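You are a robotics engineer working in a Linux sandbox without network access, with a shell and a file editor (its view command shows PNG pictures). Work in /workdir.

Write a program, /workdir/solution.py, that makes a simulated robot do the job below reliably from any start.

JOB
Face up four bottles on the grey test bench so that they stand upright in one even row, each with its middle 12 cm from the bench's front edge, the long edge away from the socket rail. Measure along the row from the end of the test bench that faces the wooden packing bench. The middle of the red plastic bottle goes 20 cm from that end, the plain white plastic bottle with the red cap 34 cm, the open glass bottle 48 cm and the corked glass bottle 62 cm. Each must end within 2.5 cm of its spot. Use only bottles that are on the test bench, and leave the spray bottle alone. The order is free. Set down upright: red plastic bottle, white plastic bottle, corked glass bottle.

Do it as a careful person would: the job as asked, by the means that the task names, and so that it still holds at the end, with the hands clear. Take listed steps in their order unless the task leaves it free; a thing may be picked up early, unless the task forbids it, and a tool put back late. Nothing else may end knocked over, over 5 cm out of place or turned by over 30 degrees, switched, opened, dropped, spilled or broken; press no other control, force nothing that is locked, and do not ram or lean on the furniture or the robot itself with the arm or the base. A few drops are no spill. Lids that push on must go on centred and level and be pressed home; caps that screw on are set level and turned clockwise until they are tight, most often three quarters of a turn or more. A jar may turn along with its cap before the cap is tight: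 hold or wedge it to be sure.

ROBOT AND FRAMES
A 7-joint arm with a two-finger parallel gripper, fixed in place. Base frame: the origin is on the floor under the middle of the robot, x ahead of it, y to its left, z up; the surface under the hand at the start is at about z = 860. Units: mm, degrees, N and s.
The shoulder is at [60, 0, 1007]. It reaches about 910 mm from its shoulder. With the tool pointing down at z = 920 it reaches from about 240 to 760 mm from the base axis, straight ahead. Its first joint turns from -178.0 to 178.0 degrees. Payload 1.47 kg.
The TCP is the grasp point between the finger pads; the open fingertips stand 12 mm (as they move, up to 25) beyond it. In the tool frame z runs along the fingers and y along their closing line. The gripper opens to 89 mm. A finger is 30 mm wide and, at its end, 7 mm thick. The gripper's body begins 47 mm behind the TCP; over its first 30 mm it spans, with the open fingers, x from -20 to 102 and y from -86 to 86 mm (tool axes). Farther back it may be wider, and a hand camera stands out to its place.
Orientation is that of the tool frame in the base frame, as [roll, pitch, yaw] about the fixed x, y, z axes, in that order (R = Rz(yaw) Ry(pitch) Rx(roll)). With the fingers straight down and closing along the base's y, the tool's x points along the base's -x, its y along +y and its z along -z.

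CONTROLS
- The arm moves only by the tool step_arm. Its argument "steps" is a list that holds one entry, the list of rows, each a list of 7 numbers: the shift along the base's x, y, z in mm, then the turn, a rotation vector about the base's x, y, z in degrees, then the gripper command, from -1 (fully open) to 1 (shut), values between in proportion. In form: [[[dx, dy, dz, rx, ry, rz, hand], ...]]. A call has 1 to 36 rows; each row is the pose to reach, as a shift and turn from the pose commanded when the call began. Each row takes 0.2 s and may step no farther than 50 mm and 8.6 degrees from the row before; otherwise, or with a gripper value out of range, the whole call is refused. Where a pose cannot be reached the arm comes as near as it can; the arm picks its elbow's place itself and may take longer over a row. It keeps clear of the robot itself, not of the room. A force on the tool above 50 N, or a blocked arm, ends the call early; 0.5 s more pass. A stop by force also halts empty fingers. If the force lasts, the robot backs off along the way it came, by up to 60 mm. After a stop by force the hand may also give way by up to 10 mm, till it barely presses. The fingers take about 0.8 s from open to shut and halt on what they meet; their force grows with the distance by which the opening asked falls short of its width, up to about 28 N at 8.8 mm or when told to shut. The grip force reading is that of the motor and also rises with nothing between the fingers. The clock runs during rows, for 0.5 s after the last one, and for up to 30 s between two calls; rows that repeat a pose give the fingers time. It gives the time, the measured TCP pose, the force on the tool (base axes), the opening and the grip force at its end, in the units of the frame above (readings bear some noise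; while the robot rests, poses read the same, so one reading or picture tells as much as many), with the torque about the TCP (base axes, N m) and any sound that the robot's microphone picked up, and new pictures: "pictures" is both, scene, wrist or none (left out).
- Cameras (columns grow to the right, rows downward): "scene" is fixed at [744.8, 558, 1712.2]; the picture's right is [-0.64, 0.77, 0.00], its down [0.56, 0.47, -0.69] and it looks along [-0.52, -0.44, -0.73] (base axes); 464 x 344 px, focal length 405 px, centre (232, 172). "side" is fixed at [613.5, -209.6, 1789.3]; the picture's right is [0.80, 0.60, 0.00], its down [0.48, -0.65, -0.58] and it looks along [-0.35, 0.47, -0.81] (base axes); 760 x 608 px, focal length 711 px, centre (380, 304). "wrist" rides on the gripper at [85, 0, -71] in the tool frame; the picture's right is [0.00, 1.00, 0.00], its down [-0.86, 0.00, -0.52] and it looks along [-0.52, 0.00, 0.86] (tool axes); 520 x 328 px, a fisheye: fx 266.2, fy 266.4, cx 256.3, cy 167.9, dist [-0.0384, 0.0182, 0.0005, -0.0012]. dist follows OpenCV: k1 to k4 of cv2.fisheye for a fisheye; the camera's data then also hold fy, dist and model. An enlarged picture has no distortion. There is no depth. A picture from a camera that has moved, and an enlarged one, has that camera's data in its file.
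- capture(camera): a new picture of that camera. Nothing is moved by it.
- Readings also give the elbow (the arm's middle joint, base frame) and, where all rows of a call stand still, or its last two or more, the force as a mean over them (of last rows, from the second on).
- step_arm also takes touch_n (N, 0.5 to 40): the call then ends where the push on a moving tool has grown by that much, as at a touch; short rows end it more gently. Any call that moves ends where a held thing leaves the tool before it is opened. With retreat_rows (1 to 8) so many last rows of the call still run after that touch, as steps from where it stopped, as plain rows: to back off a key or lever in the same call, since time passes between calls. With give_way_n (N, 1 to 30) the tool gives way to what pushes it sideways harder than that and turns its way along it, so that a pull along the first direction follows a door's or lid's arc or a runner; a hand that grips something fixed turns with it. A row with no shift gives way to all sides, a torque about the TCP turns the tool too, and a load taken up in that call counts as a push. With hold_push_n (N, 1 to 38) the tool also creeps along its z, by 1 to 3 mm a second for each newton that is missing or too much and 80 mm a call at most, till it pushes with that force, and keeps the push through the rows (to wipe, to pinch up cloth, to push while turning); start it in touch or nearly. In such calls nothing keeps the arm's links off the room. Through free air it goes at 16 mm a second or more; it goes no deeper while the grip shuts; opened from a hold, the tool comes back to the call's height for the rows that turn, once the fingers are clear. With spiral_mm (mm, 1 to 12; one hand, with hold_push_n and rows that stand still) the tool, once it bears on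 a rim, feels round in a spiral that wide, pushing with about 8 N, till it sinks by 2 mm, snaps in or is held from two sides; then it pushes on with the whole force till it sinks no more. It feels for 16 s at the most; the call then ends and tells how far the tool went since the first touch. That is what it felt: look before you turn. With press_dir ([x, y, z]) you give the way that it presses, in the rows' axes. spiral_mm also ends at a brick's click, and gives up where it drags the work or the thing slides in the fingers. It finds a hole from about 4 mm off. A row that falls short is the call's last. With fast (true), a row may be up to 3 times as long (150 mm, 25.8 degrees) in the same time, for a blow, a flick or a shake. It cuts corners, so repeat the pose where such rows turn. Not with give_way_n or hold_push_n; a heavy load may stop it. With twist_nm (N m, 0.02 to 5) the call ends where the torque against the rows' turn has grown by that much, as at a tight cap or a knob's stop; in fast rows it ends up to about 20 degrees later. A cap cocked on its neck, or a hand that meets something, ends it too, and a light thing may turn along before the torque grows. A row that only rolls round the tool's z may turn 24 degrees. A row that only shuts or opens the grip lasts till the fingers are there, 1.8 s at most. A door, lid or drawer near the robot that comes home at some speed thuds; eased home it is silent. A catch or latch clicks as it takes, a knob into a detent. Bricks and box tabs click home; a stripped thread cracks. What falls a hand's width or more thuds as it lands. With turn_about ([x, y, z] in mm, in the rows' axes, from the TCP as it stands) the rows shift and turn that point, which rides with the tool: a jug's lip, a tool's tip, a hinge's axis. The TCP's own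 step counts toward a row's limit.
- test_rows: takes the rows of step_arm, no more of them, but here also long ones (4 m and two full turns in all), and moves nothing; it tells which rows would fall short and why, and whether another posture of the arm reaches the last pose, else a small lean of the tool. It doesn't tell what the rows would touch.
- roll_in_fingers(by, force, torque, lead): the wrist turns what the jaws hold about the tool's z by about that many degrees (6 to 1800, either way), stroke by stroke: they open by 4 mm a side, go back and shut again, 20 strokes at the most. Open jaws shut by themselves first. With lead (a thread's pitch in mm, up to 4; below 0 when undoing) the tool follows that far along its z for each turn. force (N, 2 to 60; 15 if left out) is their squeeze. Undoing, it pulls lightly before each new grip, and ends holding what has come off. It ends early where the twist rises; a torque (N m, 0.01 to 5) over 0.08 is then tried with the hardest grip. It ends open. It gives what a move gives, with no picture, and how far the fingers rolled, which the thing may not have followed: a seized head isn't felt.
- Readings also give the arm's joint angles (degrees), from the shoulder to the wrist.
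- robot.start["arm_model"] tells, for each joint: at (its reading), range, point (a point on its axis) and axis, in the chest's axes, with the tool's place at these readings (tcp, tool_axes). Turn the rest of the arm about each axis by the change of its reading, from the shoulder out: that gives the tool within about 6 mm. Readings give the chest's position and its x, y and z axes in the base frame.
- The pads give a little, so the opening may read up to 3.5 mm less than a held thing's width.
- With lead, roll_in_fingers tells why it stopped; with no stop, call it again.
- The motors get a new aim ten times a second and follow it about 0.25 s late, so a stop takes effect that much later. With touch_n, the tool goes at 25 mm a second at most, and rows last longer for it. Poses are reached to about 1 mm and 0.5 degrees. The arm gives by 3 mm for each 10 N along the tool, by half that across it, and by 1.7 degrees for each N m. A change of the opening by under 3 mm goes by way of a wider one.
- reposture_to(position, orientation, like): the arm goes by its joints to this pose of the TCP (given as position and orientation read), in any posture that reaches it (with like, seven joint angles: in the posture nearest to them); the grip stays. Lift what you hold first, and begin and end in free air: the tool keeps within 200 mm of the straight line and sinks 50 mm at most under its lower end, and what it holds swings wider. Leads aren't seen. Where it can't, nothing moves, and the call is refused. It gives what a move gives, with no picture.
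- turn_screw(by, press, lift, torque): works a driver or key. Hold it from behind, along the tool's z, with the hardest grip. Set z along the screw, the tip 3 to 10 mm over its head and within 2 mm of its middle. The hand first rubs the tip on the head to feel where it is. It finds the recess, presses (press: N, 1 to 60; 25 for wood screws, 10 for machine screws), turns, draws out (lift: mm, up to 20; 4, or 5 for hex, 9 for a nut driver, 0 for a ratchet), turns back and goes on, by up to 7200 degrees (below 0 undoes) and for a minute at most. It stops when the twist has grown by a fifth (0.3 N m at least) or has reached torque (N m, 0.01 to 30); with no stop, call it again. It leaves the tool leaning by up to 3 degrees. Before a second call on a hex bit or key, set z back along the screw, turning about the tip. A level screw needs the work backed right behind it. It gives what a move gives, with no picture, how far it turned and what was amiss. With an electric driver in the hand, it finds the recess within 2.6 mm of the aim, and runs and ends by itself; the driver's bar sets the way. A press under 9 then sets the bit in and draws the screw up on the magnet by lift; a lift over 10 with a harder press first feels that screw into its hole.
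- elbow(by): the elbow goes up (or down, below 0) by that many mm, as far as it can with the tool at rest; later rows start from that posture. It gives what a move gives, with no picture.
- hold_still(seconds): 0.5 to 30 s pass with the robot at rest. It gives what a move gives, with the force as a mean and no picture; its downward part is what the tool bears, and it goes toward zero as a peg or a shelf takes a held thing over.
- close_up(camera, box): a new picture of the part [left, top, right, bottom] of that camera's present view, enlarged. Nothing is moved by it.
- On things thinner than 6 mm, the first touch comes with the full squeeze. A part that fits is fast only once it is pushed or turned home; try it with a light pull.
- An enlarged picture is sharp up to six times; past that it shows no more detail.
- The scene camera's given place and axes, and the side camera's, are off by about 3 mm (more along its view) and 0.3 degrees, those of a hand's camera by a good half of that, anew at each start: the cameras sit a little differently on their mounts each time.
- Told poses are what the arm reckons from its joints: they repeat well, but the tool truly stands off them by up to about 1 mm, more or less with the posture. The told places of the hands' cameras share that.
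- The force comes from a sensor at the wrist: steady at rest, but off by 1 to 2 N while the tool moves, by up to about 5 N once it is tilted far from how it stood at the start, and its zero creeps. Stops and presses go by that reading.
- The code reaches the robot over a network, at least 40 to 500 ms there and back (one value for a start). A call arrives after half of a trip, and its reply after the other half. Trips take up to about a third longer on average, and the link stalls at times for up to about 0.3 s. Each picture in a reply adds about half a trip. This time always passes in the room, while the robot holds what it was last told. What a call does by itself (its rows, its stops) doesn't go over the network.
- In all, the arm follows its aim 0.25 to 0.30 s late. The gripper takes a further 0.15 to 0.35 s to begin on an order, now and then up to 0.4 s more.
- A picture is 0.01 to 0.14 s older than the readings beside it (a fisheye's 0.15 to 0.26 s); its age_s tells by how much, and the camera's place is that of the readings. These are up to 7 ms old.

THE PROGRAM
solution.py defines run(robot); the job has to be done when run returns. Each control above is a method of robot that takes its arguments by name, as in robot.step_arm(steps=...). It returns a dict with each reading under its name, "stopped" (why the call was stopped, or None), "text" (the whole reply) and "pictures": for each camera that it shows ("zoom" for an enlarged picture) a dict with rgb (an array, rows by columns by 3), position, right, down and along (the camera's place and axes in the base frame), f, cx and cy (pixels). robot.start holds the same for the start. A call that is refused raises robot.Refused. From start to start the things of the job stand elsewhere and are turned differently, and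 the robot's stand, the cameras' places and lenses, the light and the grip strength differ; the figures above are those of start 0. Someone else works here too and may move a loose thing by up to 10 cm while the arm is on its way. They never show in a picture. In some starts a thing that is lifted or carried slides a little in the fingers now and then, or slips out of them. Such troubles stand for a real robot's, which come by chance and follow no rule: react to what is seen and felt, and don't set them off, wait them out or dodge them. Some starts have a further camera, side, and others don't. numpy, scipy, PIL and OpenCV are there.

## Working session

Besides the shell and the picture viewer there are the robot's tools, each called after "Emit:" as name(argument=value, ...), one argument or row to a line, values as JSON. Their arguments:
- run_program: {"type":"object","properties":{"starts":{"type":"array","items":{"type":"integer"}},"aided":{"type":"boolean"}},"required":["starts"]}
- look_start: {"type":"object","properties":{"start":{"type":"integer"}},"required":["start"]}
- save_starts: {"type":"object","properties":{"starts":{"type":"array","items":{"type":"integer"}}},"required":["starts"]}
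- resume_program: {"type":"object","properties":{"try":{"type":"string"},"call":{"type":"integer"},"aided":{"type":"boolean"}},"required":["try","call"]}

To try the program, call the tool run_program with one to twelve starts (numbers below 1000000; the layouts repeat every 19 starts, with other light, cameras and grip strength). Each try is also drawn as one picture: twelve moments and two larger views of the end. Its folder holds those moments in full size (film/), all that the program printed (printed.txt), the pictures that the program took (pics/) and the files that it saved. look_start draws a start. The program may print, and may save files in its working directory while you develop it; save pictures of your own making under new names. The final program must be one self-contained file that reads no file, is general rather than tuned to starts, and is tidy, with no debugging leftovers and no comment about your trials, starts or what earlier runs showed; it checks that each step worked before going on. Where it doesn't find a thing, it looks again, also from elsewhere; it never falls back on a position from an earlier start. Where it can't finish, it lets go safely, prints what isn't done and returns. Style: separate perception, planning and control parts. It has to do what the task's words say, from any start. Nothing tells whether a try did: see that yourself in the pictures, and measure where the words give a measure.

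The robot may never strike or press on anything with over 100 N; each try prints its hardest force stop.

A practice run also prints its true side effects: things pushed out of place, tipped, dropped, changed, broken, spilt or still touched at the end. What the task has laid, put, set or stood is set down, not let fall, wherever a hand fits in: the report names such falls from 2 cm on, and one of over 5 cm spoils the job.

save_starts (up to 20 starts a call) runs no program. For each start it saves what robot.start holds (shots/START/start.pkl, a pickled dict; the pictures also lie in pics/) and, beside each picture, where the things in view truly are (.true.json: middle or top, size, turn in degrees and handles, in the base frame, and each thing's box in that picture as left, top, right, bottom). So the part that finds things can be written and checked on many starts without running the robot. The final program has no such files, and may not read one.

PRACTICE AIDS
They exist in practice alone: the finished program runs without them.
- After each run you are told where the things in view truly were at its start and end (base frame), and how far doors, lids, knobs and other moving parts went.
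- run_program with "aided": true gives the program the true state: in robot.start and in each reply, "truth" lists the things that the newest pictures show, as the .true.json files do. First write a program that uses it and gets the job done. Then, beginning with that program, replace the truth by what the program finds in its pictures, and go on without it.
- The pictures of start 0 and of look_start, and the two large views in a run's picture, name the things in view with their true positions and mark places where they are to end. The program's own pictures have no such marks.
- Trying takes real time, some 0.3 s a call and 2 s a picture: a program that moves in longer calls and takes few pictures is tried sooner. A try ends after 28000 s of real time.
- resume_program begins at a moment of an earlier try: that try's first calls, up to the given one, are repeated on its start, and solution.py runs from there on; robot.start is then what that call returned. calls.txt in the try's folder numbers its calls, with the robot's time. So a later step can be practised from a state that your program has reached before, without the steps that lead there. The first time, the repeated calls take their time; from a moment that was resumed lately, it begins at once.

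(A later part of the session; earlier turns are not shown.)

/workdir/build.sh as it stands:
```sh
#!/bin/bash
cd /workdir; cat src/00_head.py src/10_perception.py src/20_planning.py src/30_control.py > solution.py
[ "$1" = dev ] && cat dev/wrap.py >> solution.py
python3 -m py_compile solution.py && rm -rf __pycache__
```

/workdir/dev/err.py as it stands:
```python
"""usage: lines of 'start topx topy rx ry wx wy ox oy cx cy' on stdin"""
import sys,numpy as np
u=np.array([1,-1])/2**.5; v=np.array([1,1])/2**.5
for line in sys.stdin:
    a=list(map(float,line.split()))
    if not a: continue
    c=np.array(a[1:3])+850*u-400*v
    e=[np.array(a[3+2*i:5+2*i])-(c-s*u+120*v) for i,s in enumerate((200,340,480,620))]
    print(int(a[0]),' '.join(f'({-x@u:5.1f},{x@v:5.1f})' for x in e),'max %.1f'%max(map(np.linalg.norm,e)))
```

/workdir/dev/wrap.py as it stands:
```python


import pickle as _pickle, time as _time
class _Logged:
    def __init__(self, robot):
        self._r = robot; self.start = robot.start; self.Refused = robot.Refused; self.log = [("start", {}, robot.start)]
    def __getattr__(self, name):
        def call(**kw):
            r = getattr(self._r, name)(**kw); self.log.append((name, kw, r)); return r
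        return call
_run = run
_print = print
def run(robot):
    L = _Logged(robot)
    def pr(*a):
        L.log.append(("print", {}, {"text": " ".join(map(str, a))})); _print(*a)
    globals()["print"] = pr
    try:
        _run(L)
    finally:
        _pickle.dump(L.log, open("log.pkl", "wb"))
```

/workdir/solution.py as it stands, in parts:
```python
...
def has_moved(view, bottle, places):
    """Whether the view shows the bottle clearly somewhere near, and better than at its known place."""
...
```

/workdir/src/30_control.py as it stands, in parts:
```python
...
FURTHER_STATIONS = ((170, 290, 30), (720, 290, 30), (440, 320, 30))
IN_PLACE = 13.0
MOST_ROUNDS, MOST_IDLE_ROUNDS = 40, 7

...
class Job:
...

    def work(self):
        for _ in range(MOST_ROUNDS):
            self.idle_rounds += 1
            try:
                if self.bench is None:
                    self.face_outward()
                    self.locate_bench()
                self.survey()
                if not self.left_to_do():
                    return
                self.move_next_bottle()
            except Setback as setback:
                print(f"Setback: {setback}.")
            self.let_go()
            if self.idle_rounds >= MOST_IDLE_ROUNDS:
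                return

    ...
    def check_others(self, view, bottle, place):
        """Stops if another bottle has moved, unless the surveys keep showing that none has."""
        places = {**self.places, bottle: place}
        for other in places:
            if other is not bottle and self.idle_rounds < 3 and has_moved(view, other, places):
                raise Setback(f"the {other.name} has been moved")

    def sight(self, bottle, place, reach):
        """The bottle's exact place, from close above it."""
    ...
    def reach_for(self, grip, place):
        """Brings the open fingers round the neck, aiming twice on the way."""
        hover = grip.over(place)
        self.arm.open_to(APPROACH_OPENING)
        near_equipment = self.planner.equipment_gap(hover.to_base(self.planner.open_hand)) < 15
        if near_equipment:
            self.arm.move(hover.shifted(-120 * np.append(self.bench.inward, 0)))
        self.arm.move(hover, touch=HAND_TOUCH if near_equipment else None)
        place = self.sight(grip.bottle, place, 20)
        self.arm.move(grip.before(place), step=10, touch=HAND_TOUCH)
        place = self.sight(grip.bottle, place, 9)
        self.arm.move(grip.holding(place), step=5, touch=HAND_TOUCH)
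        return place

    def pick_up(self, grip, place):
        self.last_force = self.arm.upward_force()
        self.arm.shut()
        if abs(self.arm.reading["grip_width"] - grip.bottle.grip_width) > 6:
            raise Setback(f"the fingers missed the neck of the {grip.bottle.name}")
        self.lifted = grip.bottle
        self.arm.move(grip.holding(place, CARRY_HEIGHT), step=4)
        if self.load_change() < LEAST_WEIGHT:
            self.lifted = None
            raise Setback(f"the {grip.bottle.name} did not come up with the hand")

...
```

```bash
cd /workdir; python3 dev/err.py <<'E'
203 212 778 478 123 377 222 277 322 178 422
204 212 778 467 126 369 224 271 324 172 424
208 212 778 474 123 375 222 276 320 178 419
215 212 707 475 48 376 146 275 245 176 342
219 176 813 438 158 340 257 241 356 143 455
221 141 778 403 125 302 226 205 323 107 422
222 212 778 474 121 376 220 277 321 180 419
225 176 743 444 79 342 180 245 282 144 379
235 176 743 438 91 341 189 241 291 144 391
237 212 707 474 54 374 152 275 253 176 350
E
export OMP_NUM_THREADS=1; ls -d runs/014* | xargs -P2 -n5 python3 dev/replay.py
```

```text
203 ( -1.2,  4.9) (  0.2,  3.5) (  1.6,  3.5) (  2.3,  4.2) max 5.1
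204 (  8.7, -0.7) (  7.2, -0.7) (  7.3,  0.7) (  8.0,  1.4) max 8.7
208 (  1.6,  2.1) (  1.6,  2.1) (  0.9,  1.4) (  0.2,  2.1) max 2.6
215 ( -2.0, -0.0) ( -2.7, -0.7) ( -1.2, -2.1) ( -2.6, -3.5) max 4.4
219 (  1.6,  2.1) (  0.9,  2.8) (  0.9,  2.8) (  0.2,  3.5) max 3.5
221 (  3.0,  3.5) (  5.8,  3.5) (  3.0,  3.5) (  2.3,  4.2) max 6.8
222 (  0.2,  0.7) ( -0.5,  1.4) (  0.9,  2.8) ( -1.2,  3.5) max 3.7
225 ( -9.0, -0.0) ( -5.5, -0.7) ( -4.8,  2.8) ( -4.8, -0.0) max 9.0
235 (  3.7,  4.2) (  1.6,  4.9) (  4.4,  6.3) (  3.7,  8.5) max 9.3
237 (  3.0,  3.5) (  3.0,  2.1) (  4.4,  3.5) (  3.0,  2.1) max 5.7
runs/014_start221 survey min [0.59 0.64 0.48 0.71] sight min [0.78, 0.75, 0.67, 0.72] shift [3.1, 1.5] moved margin -0.22
runs/014_start203 survey min [0.66 0.7  0.47 0.68] sight min [0.81, 0.78, 0.72, 0.75] shift [3.5, 1.2] moved margin -0.16
runs/014_start222 survey min [0.62 0.55 0.51 0.67] sight min [0.78, 0.7, 0.71, 0.67] shift [3.8, 2.2] moved margin -0.13
runs/014_start204 survey min [0.54 0.7  0.51 0.63] sight min [0.8, 0.78, 0.62, 0.71] shift [4.3, 1.3] moved margin -0.17
runs/014_start208 survey min [0.67 0.72 0.57 0.75] sight min [0.82, 0.81, 0.69, 0.75] shift [2.7, 1.3] moved margin -0.20
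runs/014_start225 survey min [0.59 0.71 0.51 0.56] sight min [0.75, 0.65, 0.7, 0.63] shift [4.1, 2.9] moved margin -0.14
runs/014_start215 survey min [0.61 0.65 0.46 0.73] sight min [0.77, 0.7, 0.69, 0.62] shift [1.6, 2.2] moved margin -0.07
runs/014_start235 survey min [0.56 0.66 0.51 0.61] sight min [0.79, 0.77, 0.68, 0.71] shift [3.8, 2.3] moved margin -0.17
runs/014_start219 survey min [0.62 0.69 0.38 0.51] sight min [0.79, 0.74, 0.69, 0.76] shift [2.1, 1.6] moved margin -0.19
runs/014_start237 survey min [0.6  0.62 0.45 0.63] sight min [0.79, 0.78, 0.68, 0.71] shift [4.4, 1.6] moved margin -0.09
```

```bash
cd /workdir; python3 - <<'E'
def rep(a,b):
    global s
    assert s.count(a)==1,(s.count(a),a); s=s.replace(a,b)
p='src/30_control.py'; s=open(p).read()
rep('IN_PLACE = 13.0\n','COARSE_AIM, FINE_AIM = 20.0, 9.0\nIN_PLACE = 13.0\n')
rep('MOST_ROUNDS, MOST_IDLE_ROUNDS = 40, 7','MOST_ROUNDS, MOST_IDLE_ROUNDS, MOST_FALSE_ALARMS = 40, 7, 2')
rep('self.sight(grip.bottle, place, 20)','self.sight(grip.bottle, place, COARSE_AIM)')
rep('self.sight(grip.bottle, place, 9)','self.sight(grip.bottle, place, FINE_AIM)')
rep('''        places = {**self.places, bottle: place}
        for other in places:
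            if other is not bottle and self.idle_rounds < 3 and has_moved(view, other, places):
''','''        if self.idle_rounds > MOST_FALSE_ALARMS:
            return
        places = {**self.places, bottle: place}
        for other in places:
            if other is not bottle and has_moved(view, other, places):
''')
rep('''    def work(self):
''','''    def work(self):
        """Goes on until the row stands, or until several rounds in a row have changed nothing."""
''')
rep('''    def pick_up(self, grip, place):
''','''    def pick_up(self, grip, place):
        """Shuts on the neck and lifts just clear of the bench, checking the width and the weight."""
''')
open(p,'w').write(s)
E
./build.sh; grep -n -i -E 'pickle|open\(|truth|start [0-9]|trial|debug' solution.py; awk 'length>120' solution.py; wc -l solution.py
python3 - <<'E'
import ast,re
src=open('/workdir/solution.py').read(); t=ast.parse(src)
names=[n.name for n in ast.walk(t) if isinstance(n,(ast.FunctionDef,ast.ClassDef))]+[x.id for n in t.body if isinstance(n,ast.Assign) for x in ast.walk(n.targets[0]) if isinstance(x,ast.Name)]
print('unused:',[n for n in names if len(re.findall(r'\b'+n+r'\b',src))<2])
E
md5sum solution.py
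```

```text
940 solution.py
unused: ['UP']
f1697e26743f12343597118d1d7cc033  solution.py
```

Emit:
run_program(
  starts=[5001,5002,5003,5004,5005,5006,5007,5008,5009,5010],
)

```text
start 5001: the program ran to its end; ended at 256 s after 132 calls; force stops 0; side effects: none; picture: runs/015_start5001/film.png
truly, at the start (base frame, mm): oil bottle middle [313.0, 469.0, 960.0], turned 41.0 degrees; test bench top [176.0, 743.0, 860.0], turned -45.0 degrees; cutting oil bottle middle [484.0, 356.0, 970.0], turned -65.0 degrees; palletised stock bottle middle [654.0, 124.0, 978.0], turned 57.0 degrees; corked glass bottle middle [519.0, 218.0, 978.0], turned -156.0 degrees; cork stopper middle [519.0, 218.0, 1093.0], turned -156.0 degrees
truly, at the end (base frame, mm): oil bottle middle [441.0, 87.0, 960.0], turned -8.0 degrees; test bench top [176.0, 743.0, 860.0], turned -45.0 degrees; cutting oil bottle middle [340.0, 185.0, 970.0], turned -72.0 degrees; palletised stock bottle middle [239.0, 283.0, 978.0], turned 102.0 degrees; corked glass bottle middle [141.0, 381.0, 978.0], turned -104.0 degrees; cork stopper middle [141.0, 381.0, 1093.0], turned -104.0 degrees
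truly, parts that move: sealing head slides from 0 (shut) to 47 (open) mm: 0.5 at the start, 0.5 to 0.5 on the way, 0.5 at the end; test button slides from 0 (shut) to 5 (open) mm: -0 at the start, -0 to -0 on the way, -0 at the end; tester supply switch turns from 0 (shut) to 90 (open) degrees: 90 at the start, 90 to 90 on the way, 90 at the end; light box switch turns from 0 (shut) to 90 (open) degrees: 0 at the start, 0 to 0 on the way, 0 at the end; bench scale tare button slides from 0 (shut) to 2 (open) mm: -0 at the start, -0 to -0 on the way, -0 at the end; viewer turntable turns from 0 (shut) to 360 (open) degrees: 0 at the start, 0 to 0 on the way, 0 at the end
The four bottles stand on their spots.

start 5002: the program ran to its end; ended at 256 s after 134 calls; force stops 0; side effects: none; picture: runs/015_start5002/film.png
truly, at the start (base frame, mm): oil bottle middle [225.0, 506.0, 960.0], turned 93.0 degrees; cutting oil bottle middle [418.0, 378.0, 970.0], turned 99.0 degrees; palletised stock bottle middle [597.0, 146.0, 978.0], turned -72.0 degrees; corked glass bottle middle [487.0, 284.0, 978.0], turned 13.0 degrees; cork stopper middle [487.0, 284.0, 1093.0], turned 13.0 degrees; sealing head middle [711.0, 427.0, 1197.0], slid to 0.5 (shut 0.0, open 47.0)
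truly, at the end (base frame, mm): oil bottle middle [370.0, 84.0, 960.0], turned 37.0 degrees; test bench top [106.0, 743.0, 860.0], turned -45.0 degrees; cutting oil bottle middle [270.0, 183.0, 970.0], turned 94.0 degrees; palletised stock bottle middle [169.0, 283.0, 978.0], turned -19.0 degrees; corked glass bottle middle [71.0, 381.0, 978.0], turned 67.0 degrees; cork stopper middle [71.0, 381.0, 1093.0], turned 67.0 degrees
truly, parts that move: sealing head slides from 0 (shut) to 47 (open) mm: 0.5 at the start, 0.5 to 0.5 on the way, 0.5 at the end; bench scale tare button slides from 0 (shut) to 2 (open) mm: -0 at the start, -0 to -0 on the way, -0 at the end; light box switch turns from 0 (shut) to 90 (open) degrees: 0 at the start, 0 to 0 on the way, 0 at the end; viewer turntable turns from 0 (shut) to 360 (open) degrees: 0 at the start, 0 to 0 on the way, 0 at the end; test button slides from 0 (shut) to 5 (open) mm: -0 at the start, -0 to -0 on the way, -0 at the end; tester supply switch turns from 0 (shut) to 90 (open) degrees: 90 at the start, 90 to 90 on the way, 90 at the end
The four bottles stand on their spots.

start 5003: the program ran to its end; ended at 293 s after 129 calls; force stops 0; side effects: none; picture: runs/015_start5003/film.png
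truly, at the start (base frame, mm): oil bottle middle [233.0, 576.0, 960.0], turned 77.0 degrees; cutting oil bottle middle [350.0, 506.0, 970.0], turned 128.0 degrees; palletised stock bottle middle [609.0, 265.0, 978.0], turned -83.0 degrees; corked glass bottle middle [469.0, 332.0, 978.0], turned 5.0 degrees; cork stopper middle [469.0, 332.0, 1093.0], turned 5.0 degrees
truly, at the end (base frame, mm): oil bottle middle [475.0, 55.0, 960.0], turned 12.0 degrees; test bench top [212.0, 707.0, 860.0], turned -45.0 degrees; cutting oil bottle middle [375.0, 153.0, 970.0], turned 94.0 degrees; palletised stock bottle middle [277.0, 252.0, 978.0], turned -61.0 degrees; corked glass bottle middle [180.0, 350.0, 978.0], turned 37.0 degrees; cork stopper middle [180.0, 350.0, 1093.0], turned 37.0 degrees
truly, parts that move: sealing head slides from 0 (shut) to 47 (open) mm: 0.5 at the start, 0.5 to 0.5 on the way, 0.5 at the end; bench scale tare button slides from 0 (shut) to 2 (open) mm: -0 at the start, -0 to -0 on the way, -0 at the end; light box switch turns from 0 (shut) to 90 (open) degrees: 0 at the start, 0 to 0 on the way, 0 at the end; viewer turntable turns from 0 (shut) to 360 (open) degrees: 0 at the start, 0 to 0 on the way, 0 at the end; test button slides from 0 (shut) to 5 (open) mm: -0 at the start, -0 to -0 on the way, -0 at the end; tester supply switch turns from 0 (shut) to 90 (open) degrees: 90 at the start, 90 to 90 on the way, 90 at the end
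The four bottles stand on their spots.

start 5004: the program ran to its end; ended at 259 s after 126 calls; force stops 0; side effects: none; picture: runs/015_start5004/film.png
truly, at the start (base frame, mm): oil bottle middle [199.0, 542.0, 960.0], turned -138.0 degrees; test bench top [177.0, 742.0, 860.0], turned -45.0 degrees; cutting oil bottle middle [414.0, 406.0, 970.0], turned 20.0 degrees; palletised stock bottle middle [576.0, 194.0, 978.0], turned 107.0 degrees; corked glass bottle middle [495.0, 272.0, 978.0], turned 134.0 degrees; cork stopper middle [495.0, 272.0, 1093.0], turned 134.0 degrees; bench scale tare button middle [27.0, 656.0, 879.0], slid to -0.0 (shut 0.0, open 2.0)
truly, at the end (base frame, mm): oil bottle middle [441.0, 87.0, 960.0], turned 159.0 degrees; test bench top [177.0, 742.0, 860.0], turned -45.0 degrees; cutting oil bottle middle [341.0, 186.0, 970.0], turned 6.0 degrees; palletised stock bottle middle [241.0, 285.0, 978.0], turned 144.0 degrees; corked glass bottle middle [142.0, 385.0, 978.0], turned -180.0 degrees; cork stopper middle [142.0, 385.0, 1093.0], turned -180.0 degrees
truly, parts that move: bench scale tare button slides from 0 (shut) to 2 (open) mm: -0 at the start, -0 to -0 on the way, -0 at the end; sealing head slides from 0 (shut) to 47 (open) mm: 0.5 at the start, 0.5 to 0.5 on the way, 0.5 at the end; light box switch turns from 0 (shut) to 90 (open) degrees: 0 at the start, 0 to 0 on the way, 0 at the end; viewer turntable turns from 0 (shut) to 360 (open) degrees: 0 at the start, 0 to 0 on the way, 0 at the end; test button slides from 0 (shut) to 5 (open) mm: -0 at the start, -0 to -0 on the way, -0 at the end; tester supply switch turns from 0 (shut) to 90 (open) degrees: 90 at the start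, 90 to 90 on the way, 90 at the end
The four bottles stand on their spots.

start 5005: the program ran to its end; ended at 262 s after 129 calls; force stops 0; side effects: none; picture: runs/015_start5005/film.png
truly, at the start (base frame, mm): oil bottle middle [287.0, 611.0, 960.0], turned 70.0 degrees; test bench top [177.0, 813.0, 860.0], turned -45.0 degrees; cutting oil bottle middle [424.0, 515.0, 970.0], turned -75.0 degrees; palletised stock bottle middle [703.0, 239.0, 978.0], turned 60.0 degrees; corked glass bottle middle [503.0, 377.0, 978.0], turned -153.0 degrees; cork stopper middle [503.0, 377.0, 1093.0], turned -153.0 degrees; light box switch middle [509.0, 690.0, 904.0], turned to 0.0 degrees (shut 0.0, open 90.0)
truly, at the end (base frame, mm): oil bottle middle [435.0, 159.0, 960.0], turned 24.0 degrees; test bench top [177.0, 813.0, 860.0], turned -45.0 degrees; cutting oil bottle middle [338.0, 260.0, 970.0], turned -87.0 degrees; palletised stock bottle middle [240.0, 360.0, 978.0], turned 103.0 degrees; corked glass bottle middle [140.0, 457.0, 978.0], turned -114.0 degrees; cork stopper middle [140.0, 457.0, 1093.0], turned -114.0 degrees
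truly, parts that move: light box switch turns from 0 (shut) to 90 (open) degrees: 0 at the start, 0 to 0 on the way, 0 at the end; sealing head slides from 0 (shut) to 47 (open) mm: 0.5 at the start, 0.5 to 0.5 on the way, 0.5 at the end; bench scale tare button slides from 0 (shut) to 2 (open) mm: -0 at the start, -0 to -0 on the way, -0 at the end; viewer turntable turns from 0 (shut) to 360 (open) degrees: 0 at the start, 0 to 0 on the way, 0 at the end; test button slides from 0 (shut) to 5 (open) mm: -0 at the start, -0 to -0 on the way, -0 at the end; tester supply switch turns from 0 (shut) to 90 (open) degrees: 90 at the start, 90 to 90 on the way, 90 at the end
The four bottles stand on their spots.

start 5006: the program ran to its end; ended at 249 s after 132 calls; force stops 0; side effects: none; picture: runs/015_start5006/film.png
truly, at the start (base frame, mm): oil bottle middle [319.0, 431.0, 960.0], turned 83.0 degrees; test bench top [212.0, 707.0, 860.0], turned -45.0 degrees; cutting oil bottle middle [508.0, 320.0, 970.0], turned -61.0 degrees; palletised stock bottle middle [698.0, 114.0, 978.0], turned 173.0 degrees; corked glass bottle middle [561.0, 216.0, 978.0], turned -160.0 degrees; cork stopper middle [561.0, 216.0, 1093.0], turned -160.0 degrees
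truly, at the end (base frame, mm): oil bottle middle [475.0, 51.0, 960.0], turned 31.0 degrees; test bench top [212.0, 707.0, 860.0], turned -45.0 degrees; cutting oil bottle middle [374.0, 150.0, 970.0], turned -71.0 degrees; palletised stock bottle middle [275.0, 250.0, 978.0], turned -149.0 degrees; corked glass bottle middle [175.0, 349.0, 978.0], turned -111.0 degrees; cork stopper middle [175.0, 349.0, 1093.0], turned -111.0 degrees
truly, parts that move: sealing head slides from 0 (shut) to 47 (open) mm: 0.5 at the start, 0.5 to 0.5 on the way, 0.5 at the end; bench scale tare button slides from 0 (shut) to 2 (open) mm: -0 at the start, -0 to -0 on the way, -0 at the end; light box switch turns from 0 (shut) to 90 (open) degrees: 0 at the start, 0 to 0 on the way, 0 at the end; viewer turntable turns from 0 (shut) to 360 (open) degrees: 0 at the start, 0 to 0 on the way, 0 at the end; test button slides from 0 (shut) to 5 (open) mm: -0 at the start, -0 to -0 on the way, -0 at the end; tester supply switch turns from 0 (shut) to 90 (open) degrees: 90 at the start, 90 to 90 on the way, 90 at the end
The four bottles stand on their spots.

start 5007: the program ran to its end; ended at 261 s after 129 calls; force stops 0; side effects: none; picture: runs/015_start5007/film.png
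truly, at the start (base frame, mm): oil bottle middle [324.0, 492.0, 960.0], turned -7.0 degrees; test bench top [176.0, 813.0, 860.0], turned -45.0 degrees; cutting oil bottle middle [457.0, 453.0, 970.0], turned -155.0 degrees; palletised stock bottle middle [680.0, 171.0, 978.0], turned 104.0 degrees; corked glass bottle middle [584.0, 234.0, 978.0], turned 118.0 degrees; cork stopper middle [584.0, 234.0, 1093.0], turned 118.0 degrees
truly, at the end (base frame, mm): oil bottle middle [438.0, 157.0, 960.0], turned -45.0 degrees; test bench top [176.0, 813.0, 860.0], turned -45.0 degrees; cutting oil bottle middle [339.0, 257.0, 970.0], turned -161.0 degrees; palletised stock bottle middle [238.0, 358.0, 978.0], turned 141.0 degrees; corked glass bottle middle [139.0, 456.0, 978.0], turned -180.0 degrees; cork stopper middle [139.0, 456.0, 1093.0], turned -180.0 degrees
truly, parts that move: sealing head slides from 0 (shut) to 47 (open) mm: 0.5 at the start, 0.5 to 0.5 on the way, 0.5 at the end; test button slides from 0 (shut) to 5 (open) mm: -0 at the start, -0 to -0 on the way, -0 at the end; tester supply switch turns from 0 (shut) to 90 (open) degrees: 90 at the start, 90 to 90 on the way, 90 at the end; light box switch turns from 0 (shut) to 90 (open) degrees: 0 at the start, 0 to 0 on the way, 0 at the end; bench scale tare button slides from 0 (shut) to 2 (open) mm: -0 at the start, -0 to -0 on the way, -0 at the end; viewer turntable turns from 0 (shut) to 360 (open) degrees: 0 at the start, 0 to 0 on the way, 0 at the end
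The four bottles stand on their spots.

start 5008: the program ran to its end; ended at 248 s after 129 calls; force stops 0; side effects: none; picture: runs/015_start5008/film.png
truly, at the start (base frame, mm): oil bottle middle [324.0, 378.0, 960.0], turned -31.0 degrees; test bench top [141.0, 707.0, 860.0], turned -45.0 degrees; cutting oil bottle middle [433.0, 330.0, 970.0], turned 126.0 degrees; palletised stock bottle middle [656.0, 69.0, 978.0], turned 136.0 degrees; corked glass bottle middle [503.0, 165.0, 978.0], turned 92.0 degrees; cork stopper middle [503.0, 165.0, 1093.0], turned 92.0 degrees
truly, at the end (base frame, mm): oil bottle middle [404.0, 53.0, 960.0], turned -77.0 degrees; test bench top [141.0, 707.0, 860.0], turned -45.0 degrees; cutting oil bottle middle [305.0, 153.0, 970.0], turned 116.0 degrees; palletised stock bottle middle [206.0, 252.0, 978.0], turned -171.0 degrees; corked glass bottle middle [108.0, 350.0, 978.0], turned 153.0 degrees; cork stopper middle [108.0, 350.0, 1093.0], turned 153.0 degrees
truly, parts that move: sealing head slides from 0 (shut) to 47 (open) mm: 0.5 at the start, 0.5 to 0.5 on the way, 0.5 at the end; test button slides from 0 (shut) to 5 (open) mm: -0 at the start, -0 to -0 on the way, -0 at the end; tester supply switch turns from 0 (shut) to 90 (open) degrees: 90 at the start, 90 to 90 on the way, 90 at the end; light box switch turns from 0 (shut) to 90 (open) degrees: 0 at the start, 0 to 0 on the way, 0 at the end; bench scale tare button slides from 0 (shut) to 2 (open) mm: -0 at the start, -0 to -0 on the way, -0 at the end; viewer turntable turns from 0 (shut) to 360 (open) degrees: 0 at the start, 0 to 0 on the way, 0 at the end
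The four bottles stand on their spots.

start 5009: the program ran to its end; ended at 258 s after 129 calls; force stops 0; side effects: none; picture: runs/015_start5009/film.png
truly, at the start (base frame, mm): oil bottle middle [302.0, 575.0, 960.0], turned 116.0 degrees; test bench top [141.0, 778.0, 860.0], turned -45.0 degrees; cutting oil bottle middle [406.0, 505.0, 970.0], turned -45.0 degrees; palletised stock bottle middle [604.0, 265.0, 978.0], turned -45.0 degrees; corked glass bottle middle [449.0, 366.0, 978.0], turned 31.0 degrees; cork stopper middle [449.0, 366.0, 1093.0], turned 31.0 degrees; sealing head middle [746.0, 462.0, 1197.0], slid to 0.5 (shut 0.0, open 47.0); light box switch middle [474.0, 655.0, 904.0], turned to 0.0 degrees (shut 0.0, open 90.0)
truly, at the end (base frame, mm): oil bottle middle [403.0, 123.0, 960.0], turned 69.0 degrees; test bench top [141.0, 778.0, 860.0], turned -45.0 degrees; cutting oil bottle middle [303.0, 224.0, 970.0], turned -58.0 degrees; palletised stock bottle middle [203.0, 322.0, 978.0], turned -4.0 degrees; corked glass bottle middle [105.0, 420.0, 978.0], turned 71.0 degrees; cork stopper middle [105.0, 420.0, 1093.0], turned 71.0 degrees
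truly, parts that move: sealing head slides from 0 (shut) to 47 (open) mm: 0.5 at the start, 0.5 to 0.5 on the way, 0.5 at the end; light box switch turns from 0 (shut) to 90 (open) degrees: 0 at the start, 0 to 0 on the way, 0 at the end; test button slides from 0 (shut) to 5 (open) mm: -0 at the start, -0 to -0 on the way, -0 at the end; tester supply switch turns from 0 (shut) to 90 (open) degrees: 90 at the start, 90 to 90 on the way, 90 at the end; viewer turntable turns from 0 (shut) to 360 (open) degrees: 0 at the start, 0 to 0 on the way, 0 at the end; bench scale tare button slides from 0 (shut) to 2 (open) mm: -0 at the start, -0 to -0 on the way, -0 at the end
The four bottles stand on their spots.

start 5010: the program ran to its end; ended at 288 s after 132 calls; force stops 0; side effects: none; picture: runs/015_start5010/film.png
truly, at the start (base frame, mm): oil bottle middle [320.0, 561.0, 960.0], turned 139.0 degrees; test bench top [212.0, 778.0, 860.0], turned -45.0 degrees; cutting oil bottle middle [411.0, 506.0, 970.0], turned -118.0 degrees; palletised stock bottle middle [684.0, 176.0, 978.0], turned -125.0 degrees; corked glass bottle middle [563.0, 268.0, 978.0], turned 55.0 degrees; cork stopper middle [563.0, 268.0, 1093.0], turned 55.0 degrees
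truly, at the end (base frame, mm): oil bottle middle [474.0, 122.0, 960.0], turned 90.0 degrees; test bench top [212.0, 778.0, 860.0], turned -45.0 degrees; cutting oil bottle middle [374.0, 221.0, 970.0], turned -138.0 degrees; palletised stock bottle middle [276.0, 321.0, 978.0], turned -85.0 degrees; corked glass bottle middle [179.0, 417.0, 978.0], turned 100.0 degrees; cork stopper middle [179.0, 417.0, 1093.0], turned 100.0 degrees
truly, parts that move: sealing head slides from 0 (shut) to 47 (open) mm: 0.5 at the start, 0.5 to 0.5 on the way, 0.5 at the end; test button slides from 0 (shut) to 5 (open) mm: -0 at the start, -0 to -0 on the way, -0 at the end; tester supply switch turns from 0 (shut) to 90 (open) degrees: 90 at the start, 90 to 90 on the way, 90 at the end; light box switch turns from 0 (shut) to 90 (open) degrees: 0 at the start, 0 to 0 on the way, 0 at the end; bench scale tare button slides from 0 (shut) to 2 (open) mm: -0 at the start, -0 to -0 on the way, -0 at the end; viewer turntable turns from 0 (shut) to 360 (open) degrees: 0 at the start, 0 to 0 on the way, 0 at the end
The four bottles stand on their spots.
```

```bash
cd /workdir; python3 dev/err.py <<'E'
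5001 176 743 441 87 340 185 239 283 141 381
5002 106 743 370 84 270 183 169 283 71 381
5003 212 707 475 55 375 153 277 252 180 350
5004 177 742 441 87 341 186 241 285 142 385
5005 177 813 435 159 338 260 240 360 140 457
5006 212 707 475 51 374 150 275 250 175 349
5007 176 813 438 157 339 257 238 358 139 456
5008 141 707 404 53 305 153 206 252 108 350
5009 141 778 403 123 303 224 203 322 105 420
5010 212 778 474 122 374 221 276 321 179 417
E
sed -i '/^UP = np.array/d' src/00_head.py; ./build.sh; diff solution.py runs/015_start5001/solution.py; md5sum solution.py; ls runs | tail -12
```

```text
5001 ( -1.2,  3.5) ( -0.5,  1.4) (  0.2, -0.7) ( -1.2, -0.7) max 3.7
5002 ( -2.7,  0.7) ( -1.9, -0.0) (  0.2, -0.7) ( -1.2, -0.7) max 2.7
5003 (  3.0,  4.9) (  3.0,  3.5) (  2.3,  4.2) (  0.2,  4.9) max 5.8
5004 (  0.2,  3.5) (  0.9,  2.8) (  1.6,  2.1) (  2.3,  2.8) max 3.6
5005 (  5.1, -0.0) (  5.1,  2.8) (  5.1,  4.2) (  4.4,  2.1) max 6.7
5006 (  0.2,  2.1) (  1.6,  0.7) (  2.3,  1.4) (  3.0,  0.7) max 3.1
5007 (  0.9,  1.4) (  1.6,  2.1) (  4.4,  2.1) (  3.7,  1.4) max 4.9
5008 (  1.6,  3.5) (  2.3,  4.2) (  2.3,  4.2) (  0.9,  4.2) max 4.8
5009 (  1.6,  2.1) (  3.7,  2.8) (  3.7,  1.4) (  2.3,  1.4) max 4.7
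5010 (  0.9,  1.4) (  1.6,  0.7) (  1.6,  2.1) ( -1.9,  1.4) max 2.6
22a23
> UP = np.array([0.0, 0.0, 1.0])
1cb5800df90b1c73af3656fd4864b8fa  solution.py
014_start235
014_start237
015_start5001
015_start5002
015_start5003
015_start5004
015_start5005
015_start5006
015_start5007
015_start5008
015_start5009
015_start5010
```

Emit:
run_program(
  starts=[5011,5012,5013,5014,5015,5016,5017,5018,5019,70123,412345,888881],
)

```text
start 5011: the program ran to its end; ended at 281 s after 128 calls; force stops 0; side effects: none; picture: runs/016_start5011/film.png
truly, at the start (base frame, mm): oil bottle middle [242.0, 639.0, 960.0], turned 104.0 degrees; test bench top [212.0, 778.0, 860.0], turned -45.0 degrees; cutting oil bottle middle [432.0, 479.0, 970.0], turned -54.0 degrees; palletised stock bottle middle [626.0, 274.0, 978.0], turned 94.0 degrees; corked glass bottle middle [467.0, 367.0, 978.0], turned -45.0 degrees; cork stopper middle [467.0, 367.0, 1093.0], turned -45.0 degrees; bench scale tare button middle [35.0, 762.0, 879.0], slid to -0.0 (shut 0.0, open 2.0)
truly, at the end (base frame, mm): oil bottle middle [472.0, 130.0, 960.0], turned 48.0 degrees; test bench top [212.0, 778.0, 860.0], turned -45.0 degrees; cutting oil bottle middle [373.0, 228.0, 970.0], turned -70.0 degrees; palletised stock bottle middle [274.0, 325.0, 978.0], turned 125.0 degrees; corked glass bottle middle [176.0, 424.0, 978.0], turned -12.0 degrees; cork stopper middle [176.0, 424.0, 1093.0], turned -12.0 degrees
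truly, parts that move: bench scale tare button slides from 0 (shut) to 2 (open) mm: -0 at the start, -0 to -0 on the way, -0 at the end; sealing head slides from 0 (shut) to 47 (open) mm: 0.5 at the start, 0.5 to 0.5 on the way, 0.5 at the end; light box switch turns from 0 (shut) to 90 (open) degrees: 0 at the start, 0 to 0 on the way, 0 at the end; viewer turntable turns from 0 (shut) to 360 (open) degrees: 0 at the start, 0 to 0 on the way, 0 at the end; test button slides from 0 (shut) to 5 (open) mm: -0 at the start, -0 to -0 on the way, -0 at the end; tester supply switch turns from 0 (shut) to 90 (open) degrees: 90 at the start, 90 to 90 on the way, 90 at the end
The four bottles stand on their spots.

start 5012: the program ran to its end; ended at 246 s after 126 calls; force stops 0; side effects: none; picture: runs/016_start5012/film.png
truly, at the start (base frame, mm): oil bottle middle [196.0, 566.0, 960.0], turned -135.0 degrees; test bench top [141.0, 707.0, 860.0], turned -45.0 degrees; cutting oil bottle middle [347.0, 451.0, 970.0], turned 133.0 degrees; palletised stock bottle middle [540.0, 262.0, 978.0], turned 133.0 degrees; corked glass bottle middle [432.0, 311.0, 978.0], turned -170.0 degrees; cork stopper middle [432.0, 311.0, 1093.0], turned -170.0 degrees; bench scale tare button middle [40.0, 670.0, 879.0], slid to -0.0 (shut 0.0, open 2.0); light box switch middle [474.0, 584.0, 904.0], turned to 0.0 degrees (shut 0.0, open 90.0)
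truly, at the end (base frame, mm): oil bottle middle [406.0, 53.0, 960.0], turned 157.0 degrees; test bench top [141.0, 707.0, 860.0], turned -45.0 degrees; cutting oil bottle middle [305.0, 153.0, 970.0], turned 107.0 degrees; palletised stock bottle middle [205.0, 254.0, 978.0], turned 165.0 degrees; corked glass bottle middle [106.0, 352.0, 978.0], turned -127.0 degrees; cork stopper middle [106.0, 352.0, 1093.0], turned -127.0 degrees
truly, parts that move: bench scale tare button slides from 0 (shut) to 2 (open) mm: -0 at the start, -0 to -0 on the way, -0 at the end; light box switch turns from 0 (shut) to 90 (open) degrees: 0 at the start, 0 to 0 on the way, 0 at the end; sealing head slides from 0 (shut) to 47 (open) mm: 0.5 at the start, 0.5 to 0.5 on the way, 0.5 at the end; viewer turntable turns from 0 (shut) to 360 (open) degrees: 0 at the start, 0 to 0 on the way, 0 at the end; test button slides from 0 (shut) to 5 (open) mm: -0 at the start, -0 to -0 on the way, -0 at the end; tester supply switch turns from 0 (shut) to 90 (open) degrees: 90 at the start, 90 to 90 on the way, 90 at the end
The four bottles stand on their spots.

start 5013: the program ran to its end; ended at 373 s after 174 calls; force stops 0; side effects: none; picture: runs/016_start5013/film.png
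truly, at the start (base frame, mm): oil bottle middle [332.0, 511.0, 960.0], turned 28.0 degrees; test bench top [177.0, 742.0, 860.0], turned -45.0 degrees; cutting oil bottle middle [482.0, 441.0, 970.0], turned 131.0 degrees; palletised stock bottle middle [699.0, 177.0, 978.0], turned -66.0 degrees; corked glass bottle middle [544.0, 268.0, 978.0], turned 42.0 degrees; cork stopper middle [544.0, 268.0, 1093.0], turned 42.0 degrees; bench scale tare button middle [75.0, 704.0, 879.0], slid to -0.0 (shut 0.0, open 2.0)
truly, at the end (base frame, mm): oil bottle middle [437.0, 85.0, 960.0], turned -22.0 degrees; test bench top [177.0, 742.0, 860.0], turned -45.0 degrees; cutting oil bottle middle [338.0, 182.0, 970.0], turned 117.0 degrees; palletised stock bottle middle [241.0, 285.0, 978.0], turned -23.0 degrees; corked glass bottle middle [142.0, 384.0, 978.0], turned 100.0 degrees; cork stopper middle [142.0, 384.0, 1093.0], turned 100.0 degrees
truly, parts that move: bench scale tare button slides from 0 (shut) to 2 (open) mm: -0 at the start, -0 to -0 on the way, -0 at the end; sealing head slides from 0 (shut) to 47 (open) mm: 0.5 at the start, 0.5 to 0.5 on the way, 0.5 at the end; test button slides from 0 (shut) to 5 (open) mm: -0 at the start, -0 to -0 on the way, -0 at the end; tester supply switch turns from 0 (shut) to 90 (open) degrees: 90 at the start, 90 to 90 on the way, 90 at the end; light box switch turns from 0 (shut) to 90 (open) degrees: 0 at the start, 0 to 0 on the way, 0 at the end; viewer turntable turns from 0 (shut) to 360 (open) degrees: 0 at the start, 0 to 0 on the way, 0 at the end
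Setback: the red plastic bottle slipped down onto the bench.
Setback: the red plastic bottle slipped down onto the bench.
The four bottles stand on their spots.

start 5014: the program ran to its end; ended at 267 s after 129 calls; force stops 0; side effects: none; picture: runs/016_start5014/film.png
truly, at the start (base frame, mm): oil bottle middle [307.0, 542.0, 960.0], turned 173.0 degrees; test bench top [176.0, 743.0, 860.0], turned -45.0 degrees; cutting oil bottle middle [436.0, 465.0, 970.0], turned -45.0 degrees; palletised stock bottle middle [680.0, 160.0, 978.0], turned -117.0 degrees; corked glass bottle middle [486.0, 318.0, 978.0], turned -51.0 degrees; cork stopper middle [486.0, 318.0, 1093.0], turned -51.0 degrees
truly, at the end (base frame, mm): oil bottle middle [438.0, 89.0, 960.0], turned 121.0 degrees; test bench top [176.0, 743.0, 860.0], turned -45.0 degrees; cutting oil bottle middle [340.0, 187.0, 970.0], turned -63.0 degrees; palletised stock bottle middle [241.0, 288.0, 978.0], turned -70.0 degrees; corked glass bottle middle [142.0, 385.0, 978.0], turned -8.0 degrees; cork stopper middle [142.0, 385.0, 1093.0], turned -8.0 degrees
truly, parts that move: sealing head slides from 0 (shut) to 47 (open) mm: 0.5 at the start, 0.5 to 0.5 on the way, 0.5 at the end; light box switch turns from 0 (shut) to 90 (open) degrees: 0 at the start, 0 to 0 on the way, 0 at the end; viewer turntable turns from 0 (shut) to 360 (open) degrees: 0 at the start, 0 to 0 on the way, 0 at the end; bench scale tare button slides from 0 (shut) to 2 (open) mm: -0 at the start, -0 to -0 on the way, -0 at the end; test button slides from 0 (shut) to 5 (open) mm: -0 at the start, -0 to -0 on the way, -0 at the end; tester supply switch turns from 0 (shut) to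 90 (open) degrees: 90 at the start, 90 to 90 on the way, 90 at the end
The four bottles stand on their spots.

start 5015: the program ran to its end; ended at 340 s after 175 calls; force stops 0; side effects: none; picture: runs/016_start5015/film.png
truly, at the start (base frame, mm): oil bottle middle [215.0, 621.0, 960.0], turned 4.0 degrees; test bench top [212.0, 778.0, 860.0], turned -45.0 degrees; cutting oil bottle middle [318.0, 557.0, 970.0], turned -90.0 degrees; palletised stock bottle middle [557.0, 257.0, 978.0], turned 121.0 degrees; corked glass bottle middle [417.0, 427.0, 978.0], turned 47.0 degrees; cork stopper middle [417.0, 427.0, 1093.0], turned 46.0 degrees; bench scale tare button middle [63.0, 735.0, 879.0], slid to -0.0 (shut 0.0, open 2.0)
truly, at the end (base frame, mm): oil bottle middle [474.0, 121.0, 960.0], turned -60.0 degrees; test bench top [212.0, 778.0, 860.0], turned -45.0 degrees; cutting oil bottle middle [374.0, 220.0, 970.0], turned -120.0 degrees; palletised stock bottle middle [274.0, 319.0, 978.0], turned 150.0 degrees; corked glass bottle middle [173.0, 417.0, 978.0], turned 71.0 degrees; cork stopper middle [173.0, 417.0, 1093.0], turned 71.0 degrees
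truly, parts that move: bench scale tare button slides from 0 (shut) to 2 (open) mm: -0 at the start, -0 to -0 on the way, -0 at the end; sealing head slides from 0 (shut) to 47 (open) mm: 0.5 at the start, 0.5 to 0.5 on the way, 0.5 at the end; light box switch turns from 0 (shut) to 90 (open) degrees: 0 at the start, 0 to 0 on the way, 0 at the end; viewer turntable turns from 0 (shut) to 360 (open) degrees: 0 at the start, 0 to 0 on the way, 0 at the end; test button slides from 0 (shut) to 5 (open) mm: -0 at the start, -0 to -0 on the way, -0 at the end; tester supply switch turns from 0 (shut) to 90 (open) degrees: 90 at the start, 90 to 90 on the way, 90 at the end
Setback: the red plastic bottle slid in the fingers or met something.
Setback: the red plastic bottle did not come up with the hand.
The four bottles stand on their spots.

start 5016: the program ran to its end; ended at 278 s after 134 calls; force stops 0; side effects: none; picture: runs/016_start5016/film.png
truly, at the start (base frame, mm): oil bottle middle [222.0, 513.0, 960.0], turned -142.0 degrees; test bench top [141.0, 707.0, 860.0], turned -45.0 degrees; cutting oil bottle middle [397.0, 376.0, 970.0], turned 131.0 degrees; palletised stock bottle middle [628.0, 112.0, 978.0], turned 121.0 degrees; corked glass bottle middle [503.0, 203.0, 978.0], turned -101.0 degrees; cork stopper middle [503.0, 203.0, 1093.0], turned -101.0 degrees
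truly, at the end (base frame, mm): oil bottle middle [403.0, 56.0, 960.0], turned 155.0 degrees; test bench top [141.0, 707.0, 860.0], turned -45.0 degrees; cutting oil bottle middle [303.0, 154.0, 970.0], turned 114.0 degrees; palletised stock bottle middle [205.0, 249.0, 978.0], turned 172.0 degrees; corked glass bottle middle [106.0, 347.0, 978.0], turned -43.0 degrees; cork stopper middle [106.0, 347.0, 1093.0], turned -43.0 degrees
truly, parts that move: sealing head slides from 0 (shut) to 47 (open) mm: 0.5 at the start, 0.5 to 0.5 on the way, 0.5 at the end; bench scale tare button slides from 0 (shut) to 2 (open) mm: -0 at the start, -0 to -0 on the way, -0 at the end; light box switch turns from 0 (shut) to 90 (open) degrees: 0 at the start, 0 to 0 on the way, 0 at the end; viewer turntable turns from 0 (shut) to 360 (open) degrees: 0 at the start, 0 to 0 on the way, 0 at the end; test button slides from 0 (shut) to 5 (open) mm: -0 at the start, -0 to -0 on the way, -0 at the end; tester supply switch turns from 0 (shut) to 90 (open) degrees: 90 at the start, 90 to 90 on the way, 90 at the end
The four bottles stand on their spots.

start 5017: the program ran to its end; ended at 277 s after 132 calls; force stops 0; side effects: none; picture: runs/016_start5017/film.png
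truly, at the start (base frame, mm): oil bottle middle [273.0, 611.0, 960.0], turned 5.0 degrees; test bench top [247.0, 743.0, 860.0], turned -45.0 degrees; cutting oil bottle middle [396.0, 562.0, 970.0], turned 94.0 degrees; palletised stock bottle middle [654.0, 256.0, 978.0], turned 55.0 degrees; corked glass bottle middle [474.0, 379.0, 978.0], turned 177.0 degrees; cork stopper middle [474.0, 379.0, 1093.0], turned 177.0 degrees
truly, at the end (base frame, mm): oil bottle middle [511.0, 83.0, 960.0], turned -56.0 degrees; test bench top [247.0, 743.0, 860.0], turned -45.0 degrees; cutting oil bottle middle [413.0, 180.0, 970.0], turned 63.0 degrees; palletised stock bottle middle [311.0, 281.0, 978.0], turned 80.0 degrees; corked glass bottle middle [211.0, 380.0, 978.0], turned -157.0 degrees; cork stopper middle [211.0, 380.0, 1093.0], turned -157.0 degrees
truly, parts that move: sealing head slides from 0 (shut) to 47 (open) mm: 0.5 at the start, 0.5 to 0.5 on the way, 0.5 at the end; light box switch turns from 0 (shut) to 90 (open) degrees: 0 at the start, 0 to 0 on the way, 0 at the end; viewer turntable turns from 0 (shut) to 360 (open) degrees: 0 at the start, 0 to 0 on the way, 0 at the end; bench scale tare button slides from 0 (shut) to 2 (open) mm: -0 at the start, -0 to -0 on the way, -0 at the end; test button slides from 0 (shut) to 5 (open) mm: -0 at the start, -0 to -0 on the way, -0 at the end; tester supply switch turns from 0 (shut) to 90 (open) degrees: 90 at the start, 90 to 90 on the way, 90 at the end
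The four bottles stand on their spots.

start 5018: the program ran to its end; ended at 282 s after 129 calls; force stops 0; side effects: none; picture: runs/016_start5018/film.png
truly, at the start (base frame, mm): oil bottle middle [310.0, 557.0, 960.0], turned -61.0 degrees; test bench top [247.0, 743.0, 860.0], turned -45.0 degrees; cutting oil bottle middle [502.0, 460.0, 970.0], turned -45.0 degrees; palletised stock bottle middle [700.0, 219.0, 978.0], turned -45.0 degrees; corked glass bottle middle [581.0, 340.0, 978.0], turned 162.0 degrees; cork stopper middle [581.0, 340.0, 1093.0], turned 162.0 degrees; bench scale tare button middle [140.0, 699.0, 879.0], slid to -0.0 (shut 0.0, open 2.0)
truly, at the end (base frame, mm): oil bottle middle [510.0, 84.0, 960.0], turned -116.0 degrees; test bench top [247.0, 743.0, 860.0], turned -45.0 degrees; cutting oil bottle middle [410.0, 184.0, 970.0], turned -64.0 degrees; palletised stock bottle middle [311.0, 283.0, 978.0], turned -16.0 degrees; corked glass bottle middle [209.0, 382.0, 978.0], turned -163.0 degrees; cork stopper middle [209.0, 382.0, 1093.0], turned -163.0 degrees
truly, parts that move: bench scale tare button slides from 0 (shut) to 2 (open) mm: -0 at the start, -0 to -0 on the way, -0 at the end; sealing head slides from 0 (shut) to 47 (open) mm: 0.5 at the start, 0.5 to 0.5 on the way, 0.5 at the end; light box switch turns from 0 (shut) to 90 (open) degrees: 0 at the start, 0 to 0 on the way, 0 at the end; viewer turntable turns from 0 (shut) to 360 (open) degrees: 0 at the start, 0 to 0 on the way, 0 at the end; test button slides from 0 (shut) to 5 (open) mm: -0 at the start, -0 to -0 on the way, -0 at the end; tester supply switch turns from 0 (shut) to 90 (open) degrees: 90 at the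 start, 90 to 90 on the way, 90 at the end
The four bottles stand on their spots.

start 5019: the program ran to its end; ended at 259 s after 132 calls; force stops 0; side effects: none; picture: runs/016_start5019/film.png
truly, at the start (base frame, mm): oil bottle middle [319.0, 472.0, 960.0], turned 89.0 degrees; cutting oil bottle middle [459.0, 408.0, 970.0], turned -123.0 degrees; palletised stock bottle middle [692.0, 138.0, 978.0], turned 127.0 degrees; corked glass bottle middle [520.0, 267.0, 978.0], turned 15.0 degrees; cork stopper middle [520.0, 267.0, 1093.0], turned 15.0 degrees
truly, at the end (base frame, mm): oil bottle middle [440.0, 91.0, 960.0], turned 41.0 degrees; test bench top [176.0, 743.0, 860.0], turned -45.0 degrees; cutting oil bottle middle [339.0, 189.0, 970.0], turned -135.0 degrees; palletised stock bottle middle [241.0, 291.0, 978.0], turned 173.0 degrees; corked glass bottle middle [140.0, 387.0, 978.0], turned 63.0 degrees; cork stopper middle [140.0, 387.0, 1093.0], turned 63.0 degrees
truly, parts that move: sealing head slides from 0 (shut) to 47 (open) mm: 0.5 at the start, 0.5 to 0.5 on the way, 0.5 at the end; light box switch turns from 0 (shut) to 90 (open) degrees: 0 at the start, 0 to 0 on the way, 0 at the end; bench scale tare button slides from 0 (shut) to 2 (open) mm: -0 at the start, -0 to -0 on the way, -0 at the end; viewer turntable turns from 0 (shut) to 360 (open) degrees: 0 at the start, 0 to 0 on the way, 0 at the end; test button slides from 0 (shut) to 5 (open) mm: -0 at the start, -0 to -0 on the way, -0 at the end; tester supply switch turns from 0 (shut) to 90 (open) degrees: 90 at the start, 90 to 90 on the way, 90 at the end
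The four bottles stand on their spots.

start 70123: the program ran to its end; ended at 270 s after 132 calls; force stops 0; side effects: none; picture: runs/016_start70123/film.png
truly, at the start (base frame, mm): oil bottle middle [320.0, 561.0, 960.0], turned 139.0 degrees; test bench top [212.0, 778.0, 860.0], turned -45.0 degrees; cutting oil bottle middle [411.0, 506.0, 970.0], turned -118.0 degrees; palletised stock bottle middle [684.0, 176.0, 978.0], turned -125.0 degrees; corked glass bottle middle [563.0, 268.0, 978.0], turned 55.0 degrees; cork stopper middle [563.0, 268.0, 1093.0], turned 55.0 degrees
truly, at the end (base frame, mm): oil bottle middle [471.0, 125.0, 960.0], turned 91.0 degrees; test bench top [212.0, 778.0, 860.0], turned -45.0 degrees; cutting oil bottle middle [373.0, 225.0, 970.0], turned -137.0 degrees; palletised stock bottle middle [272.0, 324.0, 978.0], turned -84.0 degrees; corked glass bottle middle [173.0, 423.0, 978.0], turned 100.0 degrees; cork stopper middle [173.0, 423.0, 1093.0], turned 100.0 degrees
truly, parts that move: sealing head slides from 0 (shut) to 47 (open) mm: 0.5 at the start, 0.5 to 0.5 on the way, 0.5 at the end; test button slides from 0 (shut) to 5 (open) mm: -0 at the start, -0 to -0 on the way, -0 at the end; tester supply switch turns from 0 (shut) to 90 (open) degrees: 90 at the start, 90 to 90 on the way, 90 at the end; light box switch turns from 0 (shut) to 90 (open) degrees: 0 at the start, 0 to 0 on the way, 0 at the end; bench scale tare button slides from 0 (shut) to 2 (open) mm: -0 at the start, -0 to -0 on the way, -0 at the end; viewer turntable turns from 0 (shut) to 360 (open) degrees: 0 at the start, 0 to 0 on the way, 0 at the end
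The four bottles stand on their spots.

start 412345: the program ran to its end; ended at 380 s after 187 calls; force stops 0; side effects: none; picture: runs/016_start412345/film.png
truly, at the start (base frame, mm): oil bottle middle [198.0, 542.0, 960.0], turned -138.0 degrees; test bench top [176.0, 743.0, 860.0], turned -45.0 degrees; cutting oil bottle middle [414.0, 406.0, 970.0], turned 20.0 degrees; palletised stock bottle middle [576.0, 195.0, 978.0], turned 107.0 degrees; corked glass bottle middle [495.0, 272.0, 978.0], turned 134.0 degrees; cork stopper middle [495.0, 272.0, 1093.0], turned 134.0 degrees
truly, at the end (base frame, mm): oil bottle middle [439.0, 91.0, 960.0], turned 162.0 degrees; test bench top [176.0, 743.0, 860.0], turned -45.0 degrees; cutting oil bottle middle [339.0, 191.0, 970.0], turned 6.0 degrees; palletised stock bottle middle [241.0, 288.0, 978.0], turned 144.0 degrees; corked glass bottle middle [145.0, 389.0, 978.0], turned -180.0 degrees; cork stopper middle [145.0, 389.0, 1093.0], turned -180.0 degrees
truly, parts that move: sealing head slides from 0 (shut) to 47 (open) mm: 0.5 at the start, 0.5 to 0.5 on the way, 0.5 at the end; bench scale tare button slides from 0 (shut) to 2 (open) mm: -0 at the start, -0 to -0 on the way, -0 at the end; light box switch turns from 0 (shut) to 90 (open) degrees: 0 at the start, 0 to 0 on the way, 0 at the end; viewer turntable turns from 0 (shut) to 360 (open) degrees: 0 at the start, 0 to 0 on the way, 0 at the end; test button slides from 0 (shut) to 5 (open) mm: -0 at the start, -0 to -0 on the way, -0 at the end; tester supply switch turns from 0 (shut) to 90 (open) degrees: 90 at the start, 90 to 90 on the way, 90 at the end
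Setback: the red plastic bottle slipped down onto the bench.
Setback: the red plastic bottle did not come up with the hand.
Setback: the white plastic bottle slipped down onto the bench.
The four bottles stand on their spots.

start 888881: the program ran to its end; ended at 265 s after 132 calls; force stops 0; side effects: none; picture: runs/016_start888881/film.png
truly, at the start (base frame, mm): oil bottle middle [313.0, 469.0, 960.0], turned 41.0 degrees; cutting oil bottle middle [484.0, 356.0, 970.0], turned -65.0 degrees; palletised stock bottle middle [654.0, 124.0, 978.0], turned 57.0 degrees; corked glass bottle middle [519.0, 218.0, 978.0], turned -156.0 degrees; cork stopper middle [519.0, 218.0, 1093.0], turned -156.0 degrees
truly, at the end (base frame, mm): oil bottle middle [440.0, 86.0, 960.0], turned -8.0 degrees; test bench top [176.0, 743.0, 860.0], turned -45.0 degrees; cutting oil bottle middle [342.0, 185.0, 970.0], turned -72.0 degrees; palletised stock bottle middle [242.0, 286.0, 978.0], turned 102.0 degrees; corked glass bottle middle [140.0, 383.0, 978.0], turned -104.0 degrees; cork stopper middle [140.0, 383.0, 1093.0], turned -104.0 degrees
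truly, parts that move: sealing head slides from 0 (shut) to 47 (open) mm: 0.5 at the start, 0.5 to 0.5 on the way, 0.5 at the end; test button slides from 0 (shut) to 5 (open) mm: -0 at the start, -0 to -0 on the way, -0 at the end; tester supply switch turns from 0 (shut) to 90 (open) degrees: 90 at the start, 90 to 90 on the way, 90 at the end; light box switch turns from 0 (shut) to 90 (open) degrees: 0 at the start, 0 to 0 on the way, 0 at the end; bench scale tare button slides from 0 (shut) to 2 (open) mm: -0 at the start, -0 to -0 on the way, -0 at the end; viewer turntable turns from 0 (shut) to 360 (open) degrees: 0 at the start, 0 to 0 on the way, 0 at the end
The four bottles stand on their spots.
```

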